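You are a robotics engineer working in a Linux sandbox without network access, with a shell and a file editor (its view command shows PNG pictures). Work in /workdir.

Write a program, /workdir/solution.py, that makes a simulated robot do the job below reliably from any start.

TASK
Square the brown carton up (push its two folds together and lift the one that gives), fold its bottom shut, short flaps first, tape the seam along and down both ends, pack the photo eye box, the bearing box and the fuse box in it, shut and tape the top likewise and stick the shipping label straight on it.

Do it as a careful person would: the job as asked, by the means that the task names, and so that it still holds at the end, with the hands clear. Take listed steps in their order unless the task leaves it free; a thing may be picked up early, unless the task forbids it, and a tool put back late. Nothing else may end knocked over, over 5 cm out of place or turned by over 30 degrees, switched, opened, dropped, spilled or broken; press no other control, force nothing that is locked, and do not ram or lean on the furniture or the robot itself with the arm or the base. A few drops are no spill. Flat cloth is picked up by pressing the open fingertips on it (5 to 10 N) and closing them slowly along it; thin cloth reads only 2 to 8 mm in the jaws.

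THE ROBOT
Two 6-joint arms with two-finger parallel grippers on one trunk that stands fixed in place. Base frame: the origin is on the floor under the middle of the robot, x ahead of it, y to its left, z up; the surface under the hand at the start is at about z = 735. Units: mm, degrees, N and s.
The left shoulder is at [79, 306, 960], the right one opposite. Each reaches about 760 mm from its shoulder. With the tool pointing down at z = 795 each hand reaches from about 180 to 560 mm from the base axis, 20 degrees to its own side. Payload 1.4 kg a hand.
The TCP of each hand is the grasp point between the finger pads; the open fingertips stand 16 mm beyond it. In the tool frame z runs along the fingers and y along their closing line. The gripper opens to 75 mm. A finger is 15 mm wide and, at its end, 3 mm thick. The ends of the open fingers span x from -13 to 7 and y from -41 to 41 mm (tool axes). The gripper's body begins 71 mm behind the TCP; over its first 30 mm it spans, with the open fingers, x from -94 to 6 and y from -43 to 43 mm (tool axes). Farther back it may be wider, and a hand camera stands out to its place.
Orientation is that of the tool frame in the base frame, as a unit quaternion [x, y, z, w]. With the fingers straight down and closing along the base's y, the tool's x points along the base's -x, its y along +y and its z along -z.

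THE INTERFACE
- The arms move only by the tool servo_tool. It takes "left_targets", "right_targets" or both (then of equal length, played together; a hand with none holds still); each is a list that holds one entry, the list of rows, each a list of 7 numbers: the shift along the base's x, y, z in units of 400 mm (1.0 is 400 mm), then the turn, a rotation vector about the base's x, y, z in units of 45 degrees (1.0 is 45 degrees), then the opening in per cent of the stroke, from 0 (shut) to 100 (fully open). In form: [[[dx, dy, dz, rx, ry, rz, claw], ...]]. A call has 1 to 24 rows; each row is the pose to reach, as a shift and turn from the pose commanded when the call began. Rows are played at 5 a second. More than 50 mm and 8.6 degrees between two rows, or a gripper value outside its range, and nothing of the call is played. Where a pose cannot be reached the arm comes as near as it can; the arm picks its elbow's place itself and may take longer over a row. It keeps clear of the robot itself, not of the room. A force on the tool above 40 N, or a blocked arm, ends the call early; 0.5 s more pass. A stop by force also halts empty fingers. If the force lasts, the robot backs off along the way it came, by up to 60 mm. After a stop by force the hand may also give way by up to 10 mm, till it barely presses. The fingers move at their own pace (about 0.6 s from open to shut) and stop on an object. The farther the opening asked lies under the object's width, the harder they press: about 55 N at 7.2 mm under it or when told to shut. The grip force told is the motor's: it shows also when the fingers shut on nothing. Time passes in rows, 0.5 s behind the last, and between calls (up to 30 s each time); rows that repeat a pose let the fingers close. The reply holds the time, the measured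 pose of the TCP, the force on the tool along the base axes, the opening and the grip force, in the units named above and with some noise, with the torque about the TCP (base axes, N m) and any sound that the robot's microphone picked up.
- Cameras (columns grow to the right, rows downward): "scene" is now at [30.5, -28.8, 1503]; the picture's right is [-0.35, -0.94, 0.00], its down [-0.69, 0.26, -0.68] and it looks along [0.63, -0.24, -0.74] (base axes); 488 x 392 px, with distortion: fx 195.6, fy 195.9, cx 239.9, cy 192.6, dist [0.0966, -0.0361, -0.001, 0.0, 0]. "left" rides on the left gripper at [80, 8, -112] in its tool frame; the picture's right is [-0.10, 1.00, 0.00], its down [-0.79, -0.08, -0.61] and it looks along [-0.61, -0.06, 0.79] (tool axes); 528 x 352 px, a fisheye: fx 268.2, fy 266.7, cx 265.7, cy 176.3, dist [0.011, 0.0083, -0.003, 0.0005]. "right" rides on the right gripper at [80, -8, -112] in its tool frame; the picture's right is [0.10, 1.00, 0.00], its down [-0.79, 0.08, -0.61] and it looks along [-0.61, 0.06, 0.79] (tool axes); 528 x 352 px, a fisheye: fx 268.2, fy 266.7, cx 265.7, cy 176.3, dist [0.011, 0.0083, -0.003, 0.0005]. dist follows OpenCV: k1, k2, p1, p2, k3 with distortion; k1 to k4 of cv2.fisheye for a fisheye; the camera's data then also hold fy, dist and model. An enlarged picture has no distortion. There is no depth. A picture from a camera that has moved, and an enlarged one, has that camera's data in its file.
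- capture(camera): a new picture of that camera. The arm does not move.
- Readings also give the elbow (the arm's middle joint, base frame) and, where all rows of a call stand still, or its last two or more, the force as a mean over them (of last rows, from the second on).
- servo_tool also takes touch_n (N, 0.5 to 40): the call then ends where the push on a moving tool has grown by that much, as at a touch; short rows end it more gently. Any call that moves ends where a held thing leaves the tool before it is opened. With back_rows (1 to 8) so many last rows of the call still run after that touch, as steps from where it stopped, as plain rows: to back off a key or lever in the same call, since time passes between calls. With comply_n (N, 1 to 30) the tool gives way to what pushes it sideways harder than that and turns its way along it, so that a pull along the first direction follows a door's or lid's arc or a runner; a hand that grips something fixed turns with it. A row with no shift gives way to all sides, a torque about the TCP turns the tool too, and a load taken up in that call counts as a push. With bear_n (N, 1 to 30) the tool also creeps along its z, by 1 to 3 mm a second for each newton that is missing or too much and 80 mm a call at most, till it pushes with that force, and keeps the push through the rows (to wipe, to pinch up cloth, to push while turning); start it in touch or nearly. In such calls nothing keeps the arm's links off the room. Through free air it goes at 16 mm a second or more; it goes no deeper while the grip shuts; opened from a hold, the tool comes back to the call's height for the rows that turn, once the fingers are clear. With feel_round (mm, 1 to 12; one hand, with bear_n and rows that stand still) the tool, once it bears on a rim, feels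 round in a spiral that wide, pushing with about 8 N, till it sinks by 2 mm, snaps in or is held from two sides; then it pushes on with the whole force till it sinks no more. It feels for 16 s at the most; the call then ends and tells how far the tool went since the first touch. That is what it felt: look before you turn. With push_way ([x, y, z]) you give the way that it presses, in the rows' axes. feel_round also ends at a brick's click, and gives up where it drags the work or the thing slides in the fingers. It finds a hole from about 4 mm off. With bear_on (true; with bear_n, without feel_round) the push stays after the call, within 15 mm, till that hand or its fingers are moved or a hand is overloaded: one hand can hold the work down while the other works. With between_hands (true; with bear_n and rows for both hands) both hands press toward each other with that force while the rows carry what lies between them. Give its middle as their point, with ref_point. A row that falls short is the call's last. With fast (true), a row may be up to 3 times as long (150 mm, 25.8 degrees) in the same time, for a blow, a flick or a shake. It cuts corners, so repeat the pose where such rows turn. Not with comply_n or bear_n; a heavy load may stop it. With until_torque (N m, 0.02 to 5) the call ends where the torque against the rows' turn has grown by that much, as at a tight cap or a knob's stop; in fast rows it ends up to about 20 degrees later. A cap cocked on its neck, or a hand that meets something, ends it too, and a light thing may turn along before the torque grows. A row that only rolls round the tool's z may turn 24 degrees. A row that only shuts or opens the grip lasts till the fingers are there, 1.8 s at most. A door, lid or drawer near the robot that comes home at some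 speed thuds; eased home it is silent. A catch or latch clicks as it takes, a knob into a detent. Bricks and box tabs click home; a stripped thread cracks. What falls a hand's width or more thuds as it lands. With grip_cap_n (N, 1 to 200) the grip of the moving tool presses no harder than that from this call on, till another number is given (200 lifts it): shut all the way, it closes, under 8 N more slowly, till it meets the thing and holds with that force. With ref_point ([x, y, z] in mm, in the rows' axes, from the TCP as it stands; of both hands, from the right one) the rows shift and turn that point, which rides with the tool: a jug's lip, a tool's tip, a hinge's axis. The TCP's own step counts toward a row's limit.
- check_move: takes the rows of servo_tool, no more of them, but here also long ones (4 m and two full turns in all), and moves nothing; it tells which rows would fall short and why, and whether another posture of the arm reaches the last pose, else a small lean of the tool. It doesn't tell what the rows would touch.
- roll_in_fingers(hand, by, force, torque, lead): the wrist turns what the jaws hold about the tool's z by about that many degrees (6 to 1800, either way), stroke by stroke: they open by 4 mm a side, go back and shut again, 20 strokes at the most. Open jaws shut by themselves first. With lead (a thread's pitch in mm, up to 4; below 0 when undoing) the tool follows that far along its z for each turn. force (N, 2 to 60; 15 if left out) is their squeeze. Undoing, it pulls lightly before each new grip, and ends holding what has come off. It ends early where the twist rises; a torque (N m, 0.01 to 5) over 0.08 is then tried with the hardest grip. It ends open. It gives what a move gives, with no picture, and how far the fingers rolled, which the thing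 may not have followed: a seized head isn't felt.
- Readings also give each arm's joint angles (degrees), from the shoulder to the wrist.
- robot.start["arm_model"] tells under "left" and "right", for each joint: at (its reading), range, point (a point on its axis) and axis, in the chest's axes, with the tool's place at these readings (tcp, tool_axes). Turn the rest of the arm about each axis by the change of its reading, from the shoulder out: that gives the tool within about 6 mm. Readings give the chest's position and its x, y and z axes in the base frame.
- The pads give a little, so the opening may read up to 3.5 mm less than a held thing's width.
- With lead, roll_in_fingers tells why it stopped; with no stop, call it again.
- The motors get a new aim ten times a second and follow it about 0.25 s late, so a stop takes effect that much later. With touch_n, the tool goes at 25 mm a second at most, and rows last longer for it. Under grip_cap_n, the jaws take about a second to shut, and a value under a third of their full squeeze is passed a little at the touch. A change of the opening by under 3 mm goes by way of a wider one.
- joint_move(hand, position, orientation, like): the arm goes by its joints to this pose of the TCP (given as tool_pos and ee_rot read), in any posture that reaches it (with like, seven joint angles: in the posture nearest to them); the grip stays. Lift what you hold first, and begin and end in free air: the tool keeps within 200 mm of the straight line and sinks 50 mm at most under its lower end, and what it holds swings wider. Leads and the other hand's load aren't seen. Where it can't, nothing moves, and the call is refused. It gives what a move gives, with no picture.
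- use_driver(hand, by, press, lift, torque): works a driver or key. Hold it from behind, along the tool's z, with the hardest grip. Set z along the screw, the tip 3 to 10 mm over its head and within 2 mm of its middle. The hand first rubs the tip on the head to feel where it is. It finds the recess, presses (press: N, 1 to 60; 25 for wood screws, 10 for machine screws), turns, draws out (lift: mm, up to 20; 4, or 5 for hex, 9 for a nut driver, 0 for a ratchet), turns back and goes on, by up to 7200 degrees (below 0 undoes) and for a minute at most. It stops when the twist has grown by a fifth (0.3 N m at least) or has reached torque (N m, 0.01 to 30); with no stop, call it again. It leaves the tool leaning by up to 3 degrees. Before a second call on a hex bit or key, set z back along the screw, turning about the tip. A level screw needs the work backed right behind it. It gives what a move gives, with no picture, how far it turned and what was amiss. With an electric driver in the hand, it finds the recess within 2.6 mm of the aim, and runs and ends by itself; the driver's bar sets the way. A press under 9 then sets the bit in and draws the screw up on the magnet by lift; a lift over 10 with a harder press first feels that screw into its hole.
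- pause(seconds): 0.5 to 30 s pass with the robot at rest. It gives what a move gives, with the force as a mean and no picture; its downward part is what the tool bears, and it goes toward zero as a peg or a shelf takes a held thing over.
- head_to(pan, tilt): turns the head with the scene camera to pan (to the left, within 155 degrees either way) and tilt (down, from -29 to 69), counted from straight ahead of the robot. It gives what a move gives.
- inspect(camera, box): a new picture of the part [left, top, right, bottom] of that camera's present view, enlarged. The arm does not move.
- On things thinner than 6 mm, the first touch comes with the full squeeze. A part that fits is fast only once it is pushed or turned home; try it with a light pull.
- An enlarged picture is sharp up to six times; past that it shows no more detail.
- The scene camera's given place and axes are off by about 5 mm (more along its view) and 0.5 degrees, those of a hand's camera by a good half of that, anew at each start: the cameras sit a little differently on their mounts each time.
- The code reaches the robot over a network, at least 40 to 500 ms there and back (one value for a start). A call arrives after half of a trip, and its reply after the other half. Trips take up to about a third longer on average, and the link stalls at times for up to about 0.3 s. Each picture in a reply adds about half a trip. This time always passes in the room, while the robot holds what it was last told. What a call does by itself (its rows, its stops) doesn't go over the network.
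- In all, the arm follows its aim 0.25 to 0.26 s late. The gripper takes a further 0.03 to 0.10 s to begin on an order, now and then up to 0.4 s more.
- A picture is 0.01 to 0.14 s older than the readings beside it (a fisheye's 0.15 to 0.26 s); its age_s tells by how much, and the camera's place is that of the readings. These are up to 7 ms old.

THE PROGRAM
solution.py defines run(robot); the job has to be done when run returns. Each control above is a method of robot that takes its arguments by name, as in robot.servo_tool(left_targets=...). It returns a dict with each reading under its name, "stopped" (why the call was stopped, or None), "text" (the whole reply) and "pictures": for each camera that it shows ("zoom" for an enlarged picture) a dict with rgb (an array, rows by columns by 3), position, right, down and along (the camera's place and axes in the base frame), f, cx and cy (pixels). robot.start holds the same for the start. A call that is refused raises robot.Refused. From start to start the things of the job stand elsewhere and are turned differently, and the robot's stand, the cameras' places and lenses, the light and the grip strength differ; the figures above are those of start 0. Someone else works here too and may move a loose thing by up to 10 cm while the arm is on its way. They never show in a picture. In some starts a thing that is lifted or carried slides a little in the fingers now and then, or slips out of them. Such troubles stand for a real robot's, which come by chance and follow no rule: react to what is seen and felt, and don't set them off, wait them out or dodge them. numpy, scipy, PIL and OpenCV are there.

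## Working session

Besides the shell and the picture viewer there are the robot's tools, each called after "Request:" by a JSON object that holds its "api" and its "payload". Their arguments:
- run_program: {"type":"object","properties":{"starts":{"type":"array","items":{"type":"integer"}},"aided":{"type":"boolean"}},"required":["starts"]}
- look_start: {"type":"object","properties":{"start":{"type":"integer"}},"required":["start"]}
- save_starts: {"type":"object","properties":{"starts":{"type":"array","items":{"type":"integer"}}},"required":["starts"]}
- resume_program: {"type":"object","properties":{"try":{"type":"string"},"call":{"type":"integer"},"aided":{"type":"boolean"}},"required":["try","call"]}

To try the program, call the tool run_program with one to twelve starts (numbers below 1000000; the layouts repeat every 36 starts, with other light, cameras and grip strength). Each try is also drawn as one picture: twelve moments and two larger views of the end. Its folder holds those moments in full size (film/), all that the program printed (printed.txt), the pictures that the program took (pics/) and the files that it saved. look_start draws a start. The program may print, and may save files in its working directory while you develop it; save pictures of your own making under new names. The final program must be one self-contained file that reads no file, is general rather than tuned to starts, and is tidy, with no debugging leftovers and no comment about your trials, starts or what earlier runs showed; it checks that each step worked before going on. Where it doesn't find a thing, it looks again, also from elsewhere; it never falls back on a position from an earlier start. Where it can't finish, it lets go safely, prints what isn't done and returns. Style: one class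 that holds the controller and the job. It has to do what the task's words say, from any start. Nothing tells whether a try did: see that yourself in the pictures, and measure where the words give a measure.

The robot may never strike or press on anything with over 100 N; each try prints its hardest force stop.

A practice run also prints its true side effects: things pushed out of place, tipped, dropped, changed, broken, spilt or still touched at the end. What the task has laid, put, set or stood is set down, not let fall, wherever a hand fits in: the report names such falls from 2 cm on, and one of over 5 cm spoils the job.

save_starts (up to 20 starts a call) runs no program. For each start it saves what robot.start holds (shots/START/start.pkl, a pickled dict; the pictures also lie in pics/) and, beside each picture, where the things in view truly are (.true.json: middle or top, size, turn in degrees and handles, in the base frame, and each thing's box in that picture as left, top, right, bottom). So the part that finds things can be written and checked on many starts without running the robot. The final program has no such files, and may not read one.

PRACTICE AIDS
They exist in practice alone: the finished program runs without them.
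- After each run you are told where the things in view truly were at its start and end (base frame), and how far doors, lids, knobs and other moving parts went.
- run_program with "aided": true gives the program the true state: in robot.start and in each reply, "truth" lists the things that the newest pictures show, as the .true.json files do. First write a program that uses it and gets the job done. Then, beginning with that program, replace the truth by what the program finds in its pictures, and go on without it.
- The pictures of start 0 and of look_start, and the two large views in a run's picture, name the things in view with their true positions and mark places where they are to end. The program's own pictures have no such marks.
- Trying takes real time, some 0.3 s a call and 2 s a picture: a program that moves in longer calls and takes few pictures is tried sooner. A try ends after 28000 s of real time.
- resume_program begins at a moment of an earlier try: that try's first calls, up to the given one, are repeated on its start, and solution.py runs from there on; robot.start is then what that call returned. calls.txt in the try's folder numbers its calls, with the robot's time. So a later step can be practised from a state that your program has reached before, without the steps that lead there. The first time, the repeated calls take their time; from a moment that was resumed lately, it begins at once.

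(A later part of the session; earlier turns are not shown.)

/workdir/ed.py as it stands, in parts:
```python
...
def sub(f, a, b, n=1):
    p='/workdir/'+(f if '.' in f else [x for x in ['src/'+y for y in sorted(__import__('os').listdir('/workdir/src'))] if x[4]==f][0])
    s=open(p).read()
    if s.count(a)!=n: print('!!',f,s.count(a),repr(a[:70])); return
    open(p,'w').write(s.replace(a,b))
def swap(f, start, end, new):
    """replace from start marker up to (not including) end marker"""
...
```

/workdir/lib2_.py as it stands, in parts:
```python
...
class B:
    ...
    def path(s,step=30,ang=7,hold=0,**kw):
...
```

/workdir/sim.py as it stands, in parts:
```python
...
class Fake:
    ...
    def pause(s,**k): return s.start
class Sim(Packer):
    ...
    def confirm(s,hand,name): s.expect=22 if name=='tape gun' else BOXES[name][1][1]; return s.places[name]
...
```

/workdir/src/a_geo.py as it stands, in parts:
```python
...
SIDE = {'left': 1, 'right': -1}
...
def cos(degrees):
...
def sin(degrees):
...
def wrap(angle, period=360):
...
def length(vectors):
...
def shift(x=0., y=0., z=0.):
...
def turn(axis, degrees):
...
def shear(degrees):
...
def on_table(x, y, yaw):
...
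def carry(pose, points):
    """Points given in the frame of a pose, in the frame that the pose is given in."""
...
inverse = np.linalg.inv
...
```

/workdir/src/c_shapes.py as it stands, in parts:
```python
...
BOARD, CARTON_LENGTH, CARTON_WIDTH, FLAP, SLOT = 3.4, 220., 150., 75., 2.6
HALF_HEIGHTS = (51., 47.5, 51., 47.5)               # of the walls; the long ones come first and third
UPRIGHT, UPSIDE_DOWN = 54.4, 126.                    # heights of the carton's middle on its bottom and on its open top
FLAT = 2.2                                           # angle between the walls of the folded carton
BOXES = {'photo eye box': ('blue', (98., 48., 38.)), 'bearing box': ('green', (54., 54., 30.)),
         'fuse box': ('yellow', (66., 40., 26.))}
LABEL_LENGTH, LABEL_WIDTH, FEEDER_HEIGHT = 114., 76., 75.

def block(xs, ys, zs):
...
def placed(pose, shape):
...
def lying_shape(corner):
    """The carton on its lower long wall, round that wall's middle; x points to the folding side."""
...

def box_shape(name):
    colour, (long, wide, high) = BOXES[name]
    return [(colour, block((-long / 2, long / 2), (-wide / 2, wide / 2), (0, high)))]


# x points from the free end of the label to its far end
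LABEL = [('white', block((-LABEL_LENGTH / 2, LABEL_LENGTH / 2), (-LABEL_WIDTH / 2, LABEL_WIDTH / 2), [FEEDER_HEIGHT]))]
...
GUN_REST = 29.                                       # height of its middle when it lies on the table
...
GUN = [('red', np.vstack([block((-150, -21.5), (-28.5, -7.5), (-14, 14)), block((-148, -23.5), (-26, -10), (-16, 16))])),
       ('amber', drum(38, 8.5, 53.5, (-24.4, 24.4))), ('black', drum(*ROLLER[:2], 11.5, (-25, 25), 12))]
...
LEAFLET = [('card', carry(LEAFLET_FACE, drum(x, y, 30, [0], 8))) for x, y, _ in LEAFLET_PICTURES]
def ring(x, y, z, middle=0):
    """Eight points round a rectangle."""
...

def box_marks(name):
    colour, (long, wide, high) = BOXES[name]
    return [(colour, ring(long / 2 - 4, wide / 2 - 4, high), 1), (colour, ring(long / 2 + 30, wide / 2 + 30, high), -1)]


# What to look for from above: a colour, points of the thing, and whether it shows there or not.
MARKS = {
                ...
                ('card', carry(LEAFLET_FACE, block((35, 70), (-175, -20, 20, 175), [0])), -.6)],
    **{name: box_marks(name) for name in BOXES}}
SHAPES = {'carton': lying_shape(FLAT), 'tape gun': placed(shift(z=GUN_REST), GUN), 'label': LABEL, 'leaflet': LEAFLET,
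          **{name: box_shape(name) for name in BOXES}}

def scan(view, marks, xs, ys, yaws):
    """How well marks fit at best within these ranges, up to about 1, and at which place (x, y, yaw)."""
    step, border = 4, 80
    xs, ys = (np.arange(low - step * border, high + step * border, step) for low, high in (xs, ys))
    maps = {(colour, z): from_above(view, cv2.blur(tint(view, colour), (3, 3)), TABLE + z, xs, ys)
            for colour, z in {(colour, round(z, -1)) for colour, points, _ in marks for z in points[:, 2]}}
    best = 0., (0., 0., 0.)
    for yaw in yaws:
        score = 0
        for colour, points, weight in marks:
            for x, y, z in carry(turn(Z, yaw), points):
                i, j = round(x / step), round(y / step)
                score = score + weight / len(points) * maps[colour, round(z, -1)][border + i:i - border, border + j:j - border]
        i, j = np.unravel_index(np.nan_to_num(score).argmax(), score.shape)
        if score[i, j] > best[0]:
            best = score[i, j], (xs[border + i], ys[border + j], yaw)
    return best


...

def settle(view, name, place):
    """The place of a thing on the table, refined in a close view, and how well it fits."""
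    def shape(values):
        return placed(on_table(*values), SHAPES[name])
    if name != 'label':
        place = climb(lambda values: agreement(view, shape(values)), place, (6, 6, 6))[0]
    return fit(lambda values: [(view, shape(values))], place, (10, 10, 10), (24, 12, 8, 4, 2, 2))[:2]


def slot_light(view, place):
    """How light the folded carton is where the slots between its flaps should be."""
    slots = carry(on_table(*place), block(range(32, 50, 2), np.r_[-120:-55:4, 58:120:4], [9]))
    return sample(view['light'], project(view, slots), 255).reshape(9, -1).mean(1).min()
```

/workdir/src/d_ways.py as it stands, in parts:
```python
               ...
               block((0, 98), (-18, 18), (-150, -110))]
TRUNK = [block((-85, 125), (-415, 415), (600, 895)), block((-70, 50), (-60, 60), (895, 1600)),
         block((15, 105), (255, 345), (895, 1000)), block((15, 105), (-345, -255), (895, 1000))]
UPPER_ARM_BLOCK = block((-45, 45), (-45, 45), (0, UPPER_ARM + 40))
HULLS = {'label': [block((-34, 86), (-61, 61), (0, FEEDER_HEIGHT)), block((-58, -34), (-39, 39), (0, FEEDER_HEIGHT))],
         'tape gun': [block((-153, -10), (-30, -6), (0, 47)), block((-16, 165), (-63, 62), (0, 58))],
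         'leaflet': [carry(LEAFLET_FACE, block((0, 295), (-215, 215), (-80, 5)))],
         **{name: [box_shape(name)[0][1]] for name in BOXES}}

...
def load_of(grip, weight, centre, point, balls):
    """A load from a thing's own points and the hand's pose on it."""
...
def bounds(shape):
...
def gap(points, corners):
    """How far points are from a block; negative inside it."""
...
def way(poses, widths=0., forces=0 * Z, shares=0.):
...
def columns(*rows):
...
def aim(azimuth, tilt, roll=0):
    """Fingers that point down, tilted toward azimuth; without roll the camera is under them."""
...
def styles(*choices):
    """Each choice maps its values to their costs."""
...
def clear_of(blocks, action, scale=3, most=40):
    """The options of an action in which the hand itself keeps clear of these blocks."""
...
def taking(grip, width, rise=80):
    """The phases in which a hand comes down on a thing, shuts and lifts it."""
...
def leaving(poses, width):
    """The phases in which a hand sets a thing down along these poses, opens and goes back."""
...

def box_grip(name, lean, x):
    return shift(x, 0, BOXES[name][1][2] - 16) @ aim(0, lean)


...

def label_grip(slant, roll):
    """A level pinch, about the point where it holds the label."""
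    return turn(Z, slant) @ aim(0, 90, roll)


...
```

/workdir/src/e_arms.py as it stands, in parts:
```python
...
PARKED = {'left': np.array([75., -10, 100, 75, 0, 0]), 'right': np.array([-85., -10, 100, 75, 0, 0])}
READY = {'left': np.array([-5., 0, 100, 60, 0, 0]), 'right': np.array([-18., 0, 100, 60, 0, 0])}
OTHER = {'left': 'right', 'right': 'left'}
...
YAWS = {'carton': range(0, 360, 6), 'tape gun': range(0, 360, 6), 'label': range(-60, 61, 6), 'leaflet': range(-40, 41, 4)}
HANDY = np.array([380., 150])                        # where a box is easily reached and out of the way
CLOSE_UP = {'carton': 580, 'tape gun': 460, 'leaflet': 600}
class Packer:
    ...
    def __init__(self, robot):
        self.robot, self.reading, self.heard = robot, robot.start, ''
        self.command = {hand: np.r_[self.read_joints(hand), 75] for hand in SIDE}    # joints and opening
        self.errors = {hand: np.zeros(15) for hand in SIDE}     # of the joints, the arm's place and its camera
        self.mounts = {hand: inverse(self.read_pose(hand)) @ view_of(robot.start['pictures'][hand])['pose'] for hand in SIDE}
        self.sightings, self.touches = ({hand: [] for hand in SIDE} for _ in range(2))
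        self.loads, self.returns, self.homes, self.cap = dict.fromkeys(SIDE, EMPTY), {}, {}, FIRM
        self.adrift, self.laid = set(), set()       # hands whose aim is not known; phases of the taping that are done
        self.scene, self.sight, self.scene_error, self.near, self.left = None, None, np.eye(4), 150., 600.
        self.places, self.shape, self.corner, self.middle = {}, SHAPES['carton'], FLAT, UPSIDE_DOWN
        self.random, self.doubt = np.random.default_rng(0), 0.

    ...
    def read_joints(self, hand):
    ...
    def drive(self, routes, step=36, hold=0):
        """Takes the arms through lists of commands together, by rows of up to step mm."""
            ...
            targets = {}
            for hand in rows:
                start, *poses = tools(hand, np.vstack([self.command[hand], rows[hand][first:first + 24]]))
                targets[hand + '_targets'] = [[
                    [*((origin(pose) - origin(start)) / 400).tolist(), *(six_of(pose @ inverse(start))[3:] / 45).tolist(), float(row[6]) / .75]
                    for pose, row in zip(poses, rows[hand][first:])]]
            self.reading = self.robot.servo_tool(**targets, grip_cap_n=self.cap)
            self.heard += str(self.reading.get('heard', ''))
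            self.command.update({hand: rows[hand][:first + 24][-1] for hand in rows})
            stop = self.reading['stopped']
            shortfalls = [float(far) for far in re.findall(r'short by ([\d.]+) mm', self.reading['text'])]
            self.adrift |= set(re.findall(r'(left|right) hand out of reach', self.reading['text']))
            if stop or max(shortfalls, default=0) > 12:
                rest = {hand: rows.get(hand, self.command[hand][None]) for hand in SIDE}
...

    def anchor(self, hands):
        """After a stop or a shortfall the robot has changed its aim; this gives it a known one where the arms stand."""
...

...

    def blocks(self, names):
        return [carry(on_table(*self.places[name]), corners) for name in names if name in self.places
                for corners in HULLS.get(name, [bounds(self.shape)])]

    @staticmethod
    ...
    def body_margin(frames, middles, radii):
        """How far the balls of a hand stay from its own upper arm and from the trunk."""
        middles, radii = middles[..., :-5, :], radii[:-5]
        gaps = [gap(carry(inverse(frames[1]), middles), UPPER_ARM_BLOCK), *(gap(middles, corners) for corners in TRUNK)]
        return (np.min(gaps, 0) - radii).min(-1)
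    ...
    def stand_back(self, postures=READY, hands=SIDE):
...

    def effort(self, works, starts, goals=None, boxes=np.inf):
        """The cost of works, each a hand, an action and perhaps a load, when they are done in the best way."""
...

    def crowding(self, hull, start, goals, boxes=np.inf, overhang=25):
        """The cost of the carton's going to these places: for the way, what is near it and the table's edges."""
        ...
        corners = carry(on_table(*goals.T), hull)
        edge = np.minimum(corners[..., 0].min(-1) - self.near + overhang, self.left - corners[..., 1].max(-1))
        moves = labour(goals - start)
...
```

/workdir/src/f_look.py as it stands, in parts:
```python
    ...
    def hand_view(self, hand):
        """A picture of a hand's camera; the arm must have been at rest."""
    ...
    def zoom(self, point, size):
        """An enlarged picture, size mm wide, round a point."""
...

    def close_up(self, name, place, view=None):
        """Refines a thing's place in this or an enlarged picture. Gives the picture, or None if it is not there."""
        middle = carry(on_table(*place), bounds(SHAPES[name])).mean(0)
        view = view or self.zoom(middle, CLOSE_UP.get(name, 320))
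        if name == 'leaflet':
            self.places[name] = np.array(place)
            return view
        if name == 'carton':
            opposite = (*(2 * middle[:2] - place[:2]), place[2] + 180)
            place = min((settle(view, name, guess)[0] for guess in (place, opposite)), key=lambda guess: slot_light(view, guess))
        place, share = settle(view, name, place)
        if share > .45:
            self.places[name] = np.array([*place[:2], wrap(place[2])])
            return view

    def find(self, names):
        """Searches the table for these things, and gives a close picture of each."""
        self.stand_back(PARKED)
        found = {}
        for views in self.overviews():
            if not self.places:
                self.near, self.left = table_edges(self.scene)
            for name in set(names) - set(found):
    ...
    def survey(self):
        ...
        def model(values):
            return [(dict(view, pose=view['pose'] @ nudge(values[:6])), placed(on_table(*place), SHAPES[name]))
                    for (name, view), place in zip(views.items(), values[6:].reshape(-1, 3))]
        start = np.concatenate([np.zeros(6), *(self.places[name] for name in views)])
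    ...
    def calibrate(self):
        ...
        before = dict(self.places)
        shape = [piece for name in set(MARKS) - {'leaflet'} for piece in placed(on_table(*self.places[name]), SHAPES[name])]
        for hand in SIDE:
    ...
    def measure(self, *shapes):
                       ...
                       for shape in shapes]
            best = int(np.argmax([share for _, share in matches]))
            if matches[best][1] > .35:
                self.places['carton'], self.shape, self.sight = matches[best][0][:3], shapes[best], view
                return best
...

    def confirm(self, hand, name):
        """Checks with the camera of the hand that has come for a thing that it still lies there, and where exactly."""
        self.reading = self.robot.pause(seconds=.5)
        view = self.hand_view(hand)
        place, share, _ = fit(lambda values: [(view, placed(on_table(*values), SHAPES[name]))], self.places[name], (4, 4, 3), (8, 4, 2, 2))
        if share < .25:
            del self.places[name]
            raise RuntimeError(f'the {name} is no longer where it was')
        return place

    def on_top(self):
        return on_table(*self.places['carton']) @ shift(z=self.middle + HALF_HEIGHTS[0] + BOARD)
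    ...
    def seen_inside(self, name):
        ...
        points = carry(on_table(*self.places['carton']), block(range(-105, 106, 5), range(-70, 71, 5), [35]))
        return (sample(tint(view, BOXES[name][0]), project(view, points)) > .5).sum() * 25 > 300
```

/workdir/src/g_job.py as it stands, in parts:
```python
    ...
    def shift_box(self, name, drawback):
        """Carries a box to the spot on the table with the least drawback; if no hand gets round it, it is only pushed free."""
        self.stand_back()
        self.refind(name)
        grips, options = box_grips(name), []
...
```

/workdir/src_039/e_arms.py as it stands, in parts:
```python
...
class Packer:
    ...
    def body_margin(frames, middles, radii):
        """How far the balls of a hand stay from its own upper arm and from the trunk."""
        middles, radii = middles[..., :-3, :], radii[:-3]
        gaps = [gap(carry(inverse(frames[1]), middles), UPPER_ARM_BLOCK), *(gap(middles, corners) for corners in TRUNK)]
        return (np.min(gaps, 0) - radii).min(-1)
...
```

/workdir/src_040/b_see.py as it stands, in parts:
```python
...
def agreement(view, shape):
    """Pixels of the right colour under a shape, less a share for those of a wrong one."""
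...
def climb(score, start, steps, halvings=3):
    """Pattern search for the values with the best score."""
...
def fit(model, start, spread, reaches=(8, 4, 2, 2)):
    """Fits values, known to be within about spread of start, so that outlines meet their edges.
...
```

```bash
cd /workdir && cp -r src src_042 && cat > /tmp/e1.py <<'EOF'
import sys; sys.path.insert(0,'/workdir')
from ed import *
# ---- boxes as records
swap('c',"BOXES = {'photo eye box'","LABEL_LENGTH","""Box = namedtuple('Box', 'colour long wide high weight berth')
BOXES = {'photo eye box': Box('blue', 98., 48., 38., 1., (0, 36)),
         'bearing box': Box('green', 54., 54., 30., 2.2, (-38, -35)),
         'fuse box': Box('yellow', 66., 40., 26., .5, (39, -33))}
""")
swap('c',"def box_shape(name):","# x points from the free","""def box_shape(box):
    return [(box.colour, block((-box.long / 2, box.long / 2), (-box.wide / 2, box.wide / 2), (0, box.high)))]


def on_its_side(box):
    return box._replace(wide=box.high, high=box.wide)


""")
swap('c',"def box_marks(name):","# What to look for","""def box_marks(box):
    return [(box.colour, ring(box.long / 2 + beyond, box.wide / 2 + beyond, box.high), weight)
            for beyond, weight in ((-4, 1), (30, -1))]


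""")
sub('c',"**{name: box_marks(name) for name in BOXES}}","**{name: box_marks(box) for name, box in BOXES.items()}}")
swap('c',"SHAPES = {'carton'","\n\ndef scan","""SHAPES = {'tape gun': placed(shift(z=GUN_REST), GUN), 'label': LABEL, 'leaflet': LEAFLET}
""")
swap('c',"def settle(view, name, place):","def slot_light",'''def settle(view, thing, place):
    """The place of a thing with this shape, refined in a close view, and how well it fits."""
    def shape(values):
        return placed(on_table(*values), thing)
    if thing is not LABEL:
        place = climb(lambda values: agreement(view, shape(values)), place, (6, 6, 6))[0]
    return fit(lambda values: [(view, shape(values))], place, (10, 10, 10), (24, 12, 8, 4, 2, 2))[:2]


''')
# ---- body
swap('d',"TRUNK = [","UPPER_ARM_BLOCK =","""TRUNK = [block((-85, 125), (-415, 415), (600, 895)), block((-85, 170), (-436, 436), (600, 862)),
         block((-70, 50), (-60, 60), (895, 1600)),
         block((15, 122), (255, 345), (895, 1000)), block((15, 122), (-345, -255), (895, 1000))]
""")
sub('d',"""(-80, 5)))],
         **{name: [box_shape(name)[0][1]] for name in BOXES}}""","(-80, 5)))]}")
swap('d',"def box_grip(name, lean, x):","def label_grip",'''def box_grip(box, lean, x):
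    return shift(x, 0, box.high - 16) @ aim(0, lean)


def box_grips(box):
    return [(hand, box_grip(box, lean, 0)) for hand in SIDE for lean in (0, 15, 30, 44, -15, -30, -44)]


def box_load(box, grip):
    balls = [(side * (box.long - box.wide) / 2, 0, box.high / 2, box.wide / 2) for side in (1, -1)]
    return load_of(grip, box.weight, Z * box.high / 2, 0 * Z, balls)


def picking(box, grip):
    """The hand may come askew, where it does not reach otherwise: the box turns as the fingers shut."""
    action = []
    for cost, (yaw, skew, side) in styles(dict.fromkeys(range(0, 360, 90 if box.long == box.wide else 180), 0),
                                          {0: 0, 20: 4, -20: 4}, {0: 0, 10: 3, -10: 3}):
        pose = turn(Z, yaw + skew) @ shift(z=box.high / 2) @ turn(X, side) @ shift(z=-box.high / 2) @ grip
        action.append((cost, taking(pose, min(75, box.wide + 22 + abs(skew) / 2))))
    return action


def pushing(box, direction):
    """Open fingertips push a box at the middle of a side, or reach over it and pull."""
    half = (box.wide if direction % 180 else box.long) / 2
    back, up, shares = columns((19, 85, 0), (19, 11, 0), *((6, 11, k / 6) for k in range(7)), (19, 11, 1), (19, 85, 1))
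    action = []
    for cost, (side, (tilt, roll)) in styles({0: 0, 22: 1, -22: 1},
                                             {(25, 0): 0, (42, 0): 0, (5, 180): 0, (25, 180): 0, (-18, 180): 1, (-35, 180): 3}):
        x = -half - back + (box.high - 11) * min(0, sin(tilt) / cos(tilt))
        action.append((cost, [way(turn(Z, direction) @ shift(x, 0, up) @ turn(X, side) @ aim(0, tilt, roll), 22, shares=shares)]))
    return action


def putting(box, grip):
    return [(0, leaving(shift(z=np.array([70, 10, 0])) @ grip, box.wide + 16))]


def packing(box, grip):
    """Lowers a box to its berth, leaning toward the carton's middle to keep the fingers off the wall.

    It must lie out of reach of the short flaps when these are creased.
    """
    free = CARTON_LENGTH / 2 - 2 - np.sqrt(FLAP ** 2 - (2 * HALF_HEIGHTS[1] - box.high) ** 2) - box.long / 2
    x, y = np.clip(box.berth[0], -abs(free), abs(free)), box.berth[1]
    up, inside, eased = columns((200, .3, 1), (150, .4, .6), (100, .7, .2), (55, 1, 0), (14, 1, 0), (0, 1, 0))
    action = []
    for cost, (yaw, side, (ease_x, ease_y)) in styles({0: 0, 180: 0}, {13: 0, 18: .5}, {
            (0, 0): 0, (25, 0): 1, (-25, 0): 1, (0, 22): 1, (0, -22): 1}):
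        poses = (shift(x, y * inside, 2 * BOARD + box.wide / 2 * sin(side) + up) @ turn(Y, ease_x * eased)
                 @ turn(X, np.sign(y) * side * inside + ease_y * eased) @ turn(Z, yaw) @ grip)
        action.append((cost, leaving(poses, box.wide + 8)))
    walls = [carry(turn(Z, 90 * k), block((half, 400), (-400, 400), (0, UPRIGHT + HALF_HEIGHTS[0] + FLAP)))
             for k, half in enumerate((CARTON_LENGTH / 2, CARTON_WIDTH / 2) * 2)]
    return clear_of(walls[1::2], clear_of(walls[::2], action, 7, 5), 2, 9)


''')
# ---- arms
sub('e',"READY = {'left': np.array([-5., 0, 100, 60, 0, 0]), 'right': np.array([-18., 0, 100, 60, 0, 0])}",
"""READY = {'left': np.array([35., 0, 100, 60, 0, 0]), 'right': np.array([-42., 0, 100, 60, 0, 0])}
LOOKING = {'left': np.array([-5., 0, 100, 60, 0, 0]), 'right': np.array([-18., 0, 100, 60, 0, 0])}""")
sub('e',"""        self.adrift, self.laid = set(), set()       # hands whose aim is not known; phases of the taping that are done
""","""        self.adrift = set()                         # hands whose aim is not known
        self.boxes, self.gun_home = dict(BOXES), None
""")
sub('e',"{}, SHAPES['carton'], FLAT, UPSIDE_DOWN","{}, lying_shape(FLAT), FLAT, UPSIDE_DOWN")
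swap('e',"            self.command.update({hand: rows[hand][:first + 24][-1]","    def anchor(",'''            stop = self.reading['stopped'] or ''
            shorts = re.findall(r'(left|right) hand out of reach\\D*(\\d+).*?short by ([\\d.]+)', self.reading['text'])
            done = first + min(map(int, [24, *re.findall(r'row (\\d+)', stop), *(row for _, row, _ in shorts)]))
            self.command.update({hand: rows[hand][:done][-1] for hand in rows})
            if stop or shorts:
                rest = {hand: rows.get(hand, self.command[hand][None])[min(done, cuts.sum()) - 1:] for hand in rows}
                rest = {**{hand: self.command[hand][None] for hand in SIDE if stop}, **rest}
                for hand in SIDE if stop else [hand for hand, _, _ in shorts]:
                    self.command[hand] = np.r_[self.read_joints(hand), self.command[hand][6]]
                    self.adrift.add(hand)
                self.anchor(SIDE)
                if stop and ('left the tool' not in stop or any(self.loads[hand].weight for hand in SIDE)):
                    raise RuntimeError(stop)
                if any(float(far) > 12 for _, _, far in shorts):
                    raise RuntimeError('a pose was out of reach')
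                if stop or done < cuts.sum():
                    self.drive({hand: route[not stop:] for hand, route in rest.items()}, step)
                return

''')
sub('e',"rest = {hand: rows.get(hand, self.command[hand][None])[min(done, cuts.sum()) - 1:] for hand in rows}\n                rest = {**{hand: self.command[hand][None] for hand in SIDE if stop}, **rest}",
"rest = {hand: np.vstack([self.command[hand], *rows.get(hand, [])[done:]]) for hand in (SIDE if stop else rows)}")
sub('e',"route[not stop:] for","route[0 if stop else 1:] for")
sub('e',"""    def blocks(self, names):
        return [carry(on_table(*self.places[name]), corners) for name in names if name in self.places
                for corners in HULLS.get(name, [bounds(self.shape)])]
""","""    def shape_of(self, name):
        return box_shape(self.boxes[name]) if name in BOXES else SHAPES.get(name, self.shape)

    def blocks(self, names):
        return [carry(on_table(*self.places[name]), corners) for name in names if name in self.places
                for corners in HULLS.get(name) or [bounds(self.shape_of(name))]]
""")
sub('e',"middles, radii = middles[..., :-5, :], radii[:-5]\n        gaps = [gap(carry(inverse(frames[1]), middles), UPPER_ARM_BLOCK), *(gap(middles, corners) for corners in TRUNK)]",
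"middles, radii = middles[..., :-3, :], radii[:-3]\n        gaps = [gap(carry(inverse(frames[1]), middles), UPPER_ARM_BLOCK), *(gap(middles, corners) for corners in TRUNK)]")
sub('e',"How far the balls of a hand stay from","How far the balls of a hand and its wrist stay from")
sub('e',"boxes=np.inf, overhang=25):","boxes=np.inf):")
sub('e',"- self.near + overhang,","- self.near + OVERHANG,")
sub('e',"HANDY = np","OVERHANG = 50.                                       # by how much the carton may stand out over the table's near edge\nHANDY = np")
# ---- looking
sub('f',"        self.stand_back()\n        self.reading = self.robot.pause(seconds=1.)","        self.stand_back(LOOKING)\n        self.reading = self.robot.pause(seconds=1.)")
swap('f',"    def close_up(self","    def find(",'''    def close_up(self, name, place, view=None):
        """Refines a thing's place in this or an enlarged picture. Gives the picture, or None if it is not there."""
        shape = self.shape_of(name)
        middle = carry(on_table(*place), bounds(shape)).mean(0)
        view = view or self.zoom(middle, CLOSE_UP.get(name, 320))
        if name == 'leaflet':
            self.places[name] = np.array(place)
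            return view
        if name == 'carton':
            opposite = (*(2 * middle[:2] - place[:2]), place[2] + 180)
            place = min((settle(view, shape, guess)[0] for guess in (place, opposite)), key=lambda guess: slot_light(view, guess))
        place, share = settle(view, shape, place)
        if name in BOXES and name in self.homes:
            fallen = on_its_side(self.boxes[name])
            other_place, other_share = settle(view, box_shape(fallen), place)
            if other_share > max(share, .45):
                self.boxes[name], place, share = fallen, other_place, other_share
        if share > .45:
            self.places[name] = np.array([*place[:2], wrap(place[2])])
            return view

''')
sub('f',"placed(on_table(*place), SHAPES[name]))\n                    for (name, view)","placed(on_table(*place), self.shape_of(name)))\n                    for (name, view)")
sub('f',"for piece in placed(on_table(*self.places[name]), SHAPES[name])]","for piece in placed(on_table(*self.places[name]), self.shape_of(name))]")
swap('f',"            best = int(np.argmax([share for _, share in matches]))","                self.places['carton'], self.shape, self.sight",'''            scores = np.array([agreement(view, placed(on_table(*values[:3]) @ shear(values[3]), shape))
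                               for (values, _), shape in zip(matches, shapes)])
            best = int(np.argmax(scores / abs(scores).max() + [.15 * share for _, share in matches]))
            if matches[best][1] > .35:
''')
swap('f',"    def confirm(self","    def on_top",'''    def confirm(self, hand, name):
        """Checks with the camera of the hand that has come for a thing that it still lies there. Gives the shift to make."""
        self.reading = self.robot.pause(seconds=.5)
        view, shape, known = self.hand_view(hand), self.shape_of(name), self.places[name]
        seen, share, _ = fit(lambda values: [(view, placed(on_table(*values), shape))], known, (4, 4, 3), (8, 4, 2, 2))
        if share < .25 or length(seen - known) > 14 + 3 * self.doubt:
            del self.places[name]
            raise RuntimeError(f'the {name} is no longer where it was')
        return on_table(*(seen + known) / 2) @ inverse(on_table(*known))

''')
sub('f',"BOXES[name][0]), project","BOXES[name].colour), project")
EOF
python /tmp/e1.py; grep -n "SHAPES\[\|BOXES\[\|HULLS\[" src/*.py; grep -h "passed its limit at 40" runs/042_start3/log.txt; for s in runs/042_start*; do echo $s; grep -E "heard|roll:" $s/log.txt | sed -E 's/ +/ /g; s/ turn.*//; s/^ ?[0-9]+ [0-9]+ [0-9]+ //; s/roll: roller//; s/heard //; s/\. / /g; s/\.\]/]/g' | tr '\n' '|' | cut -c1-900; echo; done
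```

```text
src/f_look.py:231:        return (sample(tint(view, BOXES[name].colour), project(view, points)) > .5).sum() * 25 > 300
src/g_job.py:80:        balls, radius = floor_balls(HULLS[name][0] * (1, 1.5, 1))
src/g_job.py:105:        self.grasp(hand, name, pick, box_load(name, grip), BOXES[name][1][1], GENTLE)
src/g_job.py:255:                self.shape = SHAPES['carton']
src/h_pack.py:46:        self.grasp(hand, name, pick, box_load(name, grip), BOXES[name][1][1], GENTLE)
 424 1096   66 STOP servo_tool stopped in row 12 (right hand): the force on the tool passed its limit at 40 N (the readin [35, 28, 0, 151, -58, 67, -46] [-1, 49, 0, 114, 6, 30, 69]
 426 1098   66 let_go RuntimeError: stopped in row 12 (right hand): the force on the tool passed its limit at 40 N (the readings are from after the stop); the commanded pose is now the measured one
runs/042_start11

runs/042_start12
rip| [125 0 167] e[-2 -0 1]|rip, rip| [ 65 -0 194] e[ 9 -5 -3]|rip, rip, rip, rip| [-133 0 181] e[3 1 5]|snap, rip| [-125 -0 125] e[ 0 -4 -3]|snap| [-125 -0 125] e[-2 -2 -6]|

runs/042_start16
rip| [125 -2 166] e[3 0 3]|rip, rip| [ 65 -0 194] e[ 4 -5 -4]|rip, rip, rip, rip| [-133 -0 181] e[2 0 4]|rip, rip| [-125 -0 125] e[ 6 -6 3]|snap| [-125 -0 125] e[ 7 -5 2]|rip, rip| [125 -0 95] e[5 3 6]|rip, rip| [ 65 -0 123] e[ 3 -2 -5]|rip, rip, rip, rip| [-133 -0 109] e[-1 -1 1]|rip| [-125 -0 59] e[ 4 -5 0]|snap| [-125 0 59] e[ 4 -3 -0]|

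runs/042_start19
 [125 0 167] e[-3 0 3]|rip| [126 0 163] e[-3 -0 1]|rip, rip| [ 65 0 194] e[ 6 -5 -6]|rip, rip, rip, rip| [-133 -0 181] e[-0 3 4]|rip, rip| [-125 -0 125] e[-2 -1 -2]|snap| [-125 -0 125] e[-4 -2 -5]|rip, snap, rip, rip| [126 -1 92] e[-1 3 -1]|rip, rip| [ 65 0 123] e[ 4 -4 -8]|rip, rip, rip, rip| [-133 -0 109] e[0 1 3]|rip, rip| [-125 0 59] e[-1 -1 -1]|snap| [-125 0 59] e[-2 -0 -1]|

runs/042_start25
rip| [127 -2 163] e[-1 -4 1]|rip, rip| [ 65 0 194] e[10 -4 -3]|rip, rip, rip, rip| [-133 0 181] e[2 3 4]|rip| [-125 0 125] e[ 1 -2 1]|snap| [-125 0 125] e[-0 -4 -5]|rip, snap, rip, rip| [124 -1 91] e[ 5 2 -1]|rip, rip| [ 65 0 123] e[ 8 -4 -4]|rip, rip, rip, rip| [-133 0 109] e[-1 1 -0]|rip| [-125 0 59] e[-3 -1 -0]|snap| [-125 0 59] e[-3 -1 -2]|

runs/042_start27
rip| [126 -1 163] e[ 2 1 -0]|rip, rip| [ 65 -0 194] e[ 0 -7 -10]|rip, rip, rip, rip| [-133 -0 181] e[1 0 2]|rip, rip| [-125 -0 125] e[ 8 -6 3]| [-125 -0 125] e[ 9 -5 0]|snap| [-125 0 125] e[ 5 -2 -1]|thud|

runs/042_start28
rip| [128 -2 164] e[-4 2 1]|rip| [ 65 -0 194] e[ 51 -42 -31]|snap| [-133 -0 181] e[3 3 8]|rip| [125 0 167] e[-4 0 3]| [ 65 0 194] e[ 51 -39 -32]|snap| [-133 0 181] e[4 3 9]|

runs/042_start3
rip| [126 -1 163] e[ 1 -1 2]|rip, rip| [ 65 0 194] e[12 -5 -1]|rip|rip, rip, rip, rip| [-133 0 181] e[1 4 7]|rip| [-125 0 125] e[-2 -2 -1]|snap| [-125 0 125] e[-4 -8 -9]| [125 -0 89] e[7 3 2]| [125 -2 90] e[ 5 3 -3]|

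runs/042_start30
rip| [125 -0 167] e[ 0 -1 1]|rip, rip| [ 65 -0 194] e[ 9 -6 -5]|rip, rip, rip, rip| [-133 -0 181] e[-1 1 3]|rip| [-125 -0 125] e[-0 -3 0]|snap| [-125 0 125] e[-2 -1 -4]|rip, rip| [125 -0 95] e[ 2 3 -0]|rip, rip| [ 65 -0 123] e[ 8 -8 -7]|rip, rip, rip, rip, rip| [-133 0 109] e[-1 0 2]|snap, rip| [-125 0 59] e[-1 -4 -3]|snap| [-125 -0 59] e[-2 -2 -4]|

runs/042_start34
rip| [126 -1 164] e[-3 -1 1]|rip, snap| [ 65 -0 194] e[ 52 -46 -37]| [-133 0 181] e[ 2 -1 5]|

runs/042_start4

runs/042_start8
rip| [126 -1 163] e[-2 0 1]|rip, rip| [ 65 0 194] e[ 8 -4 -4]|rip, rip, rip, rip| [-133 0 181] e[-1 2 3]|rip| [-125 -0 125] e[ 3 -3 -1]|snap| [-125 0 125] e[ 3 -4 -1]|rip, rip| [125 -3 89] e[-1 3 -1]|rip, rip| [ 65 0 123] e[ 3 -3 -7]|rip, rip, rip, rip| [-133 -0 109] e[-1 -0 1]|rip| [-125 0 59] e[-1 -1 -0]|snap| [-125 0 59] e[-2 -1 -1]|
```

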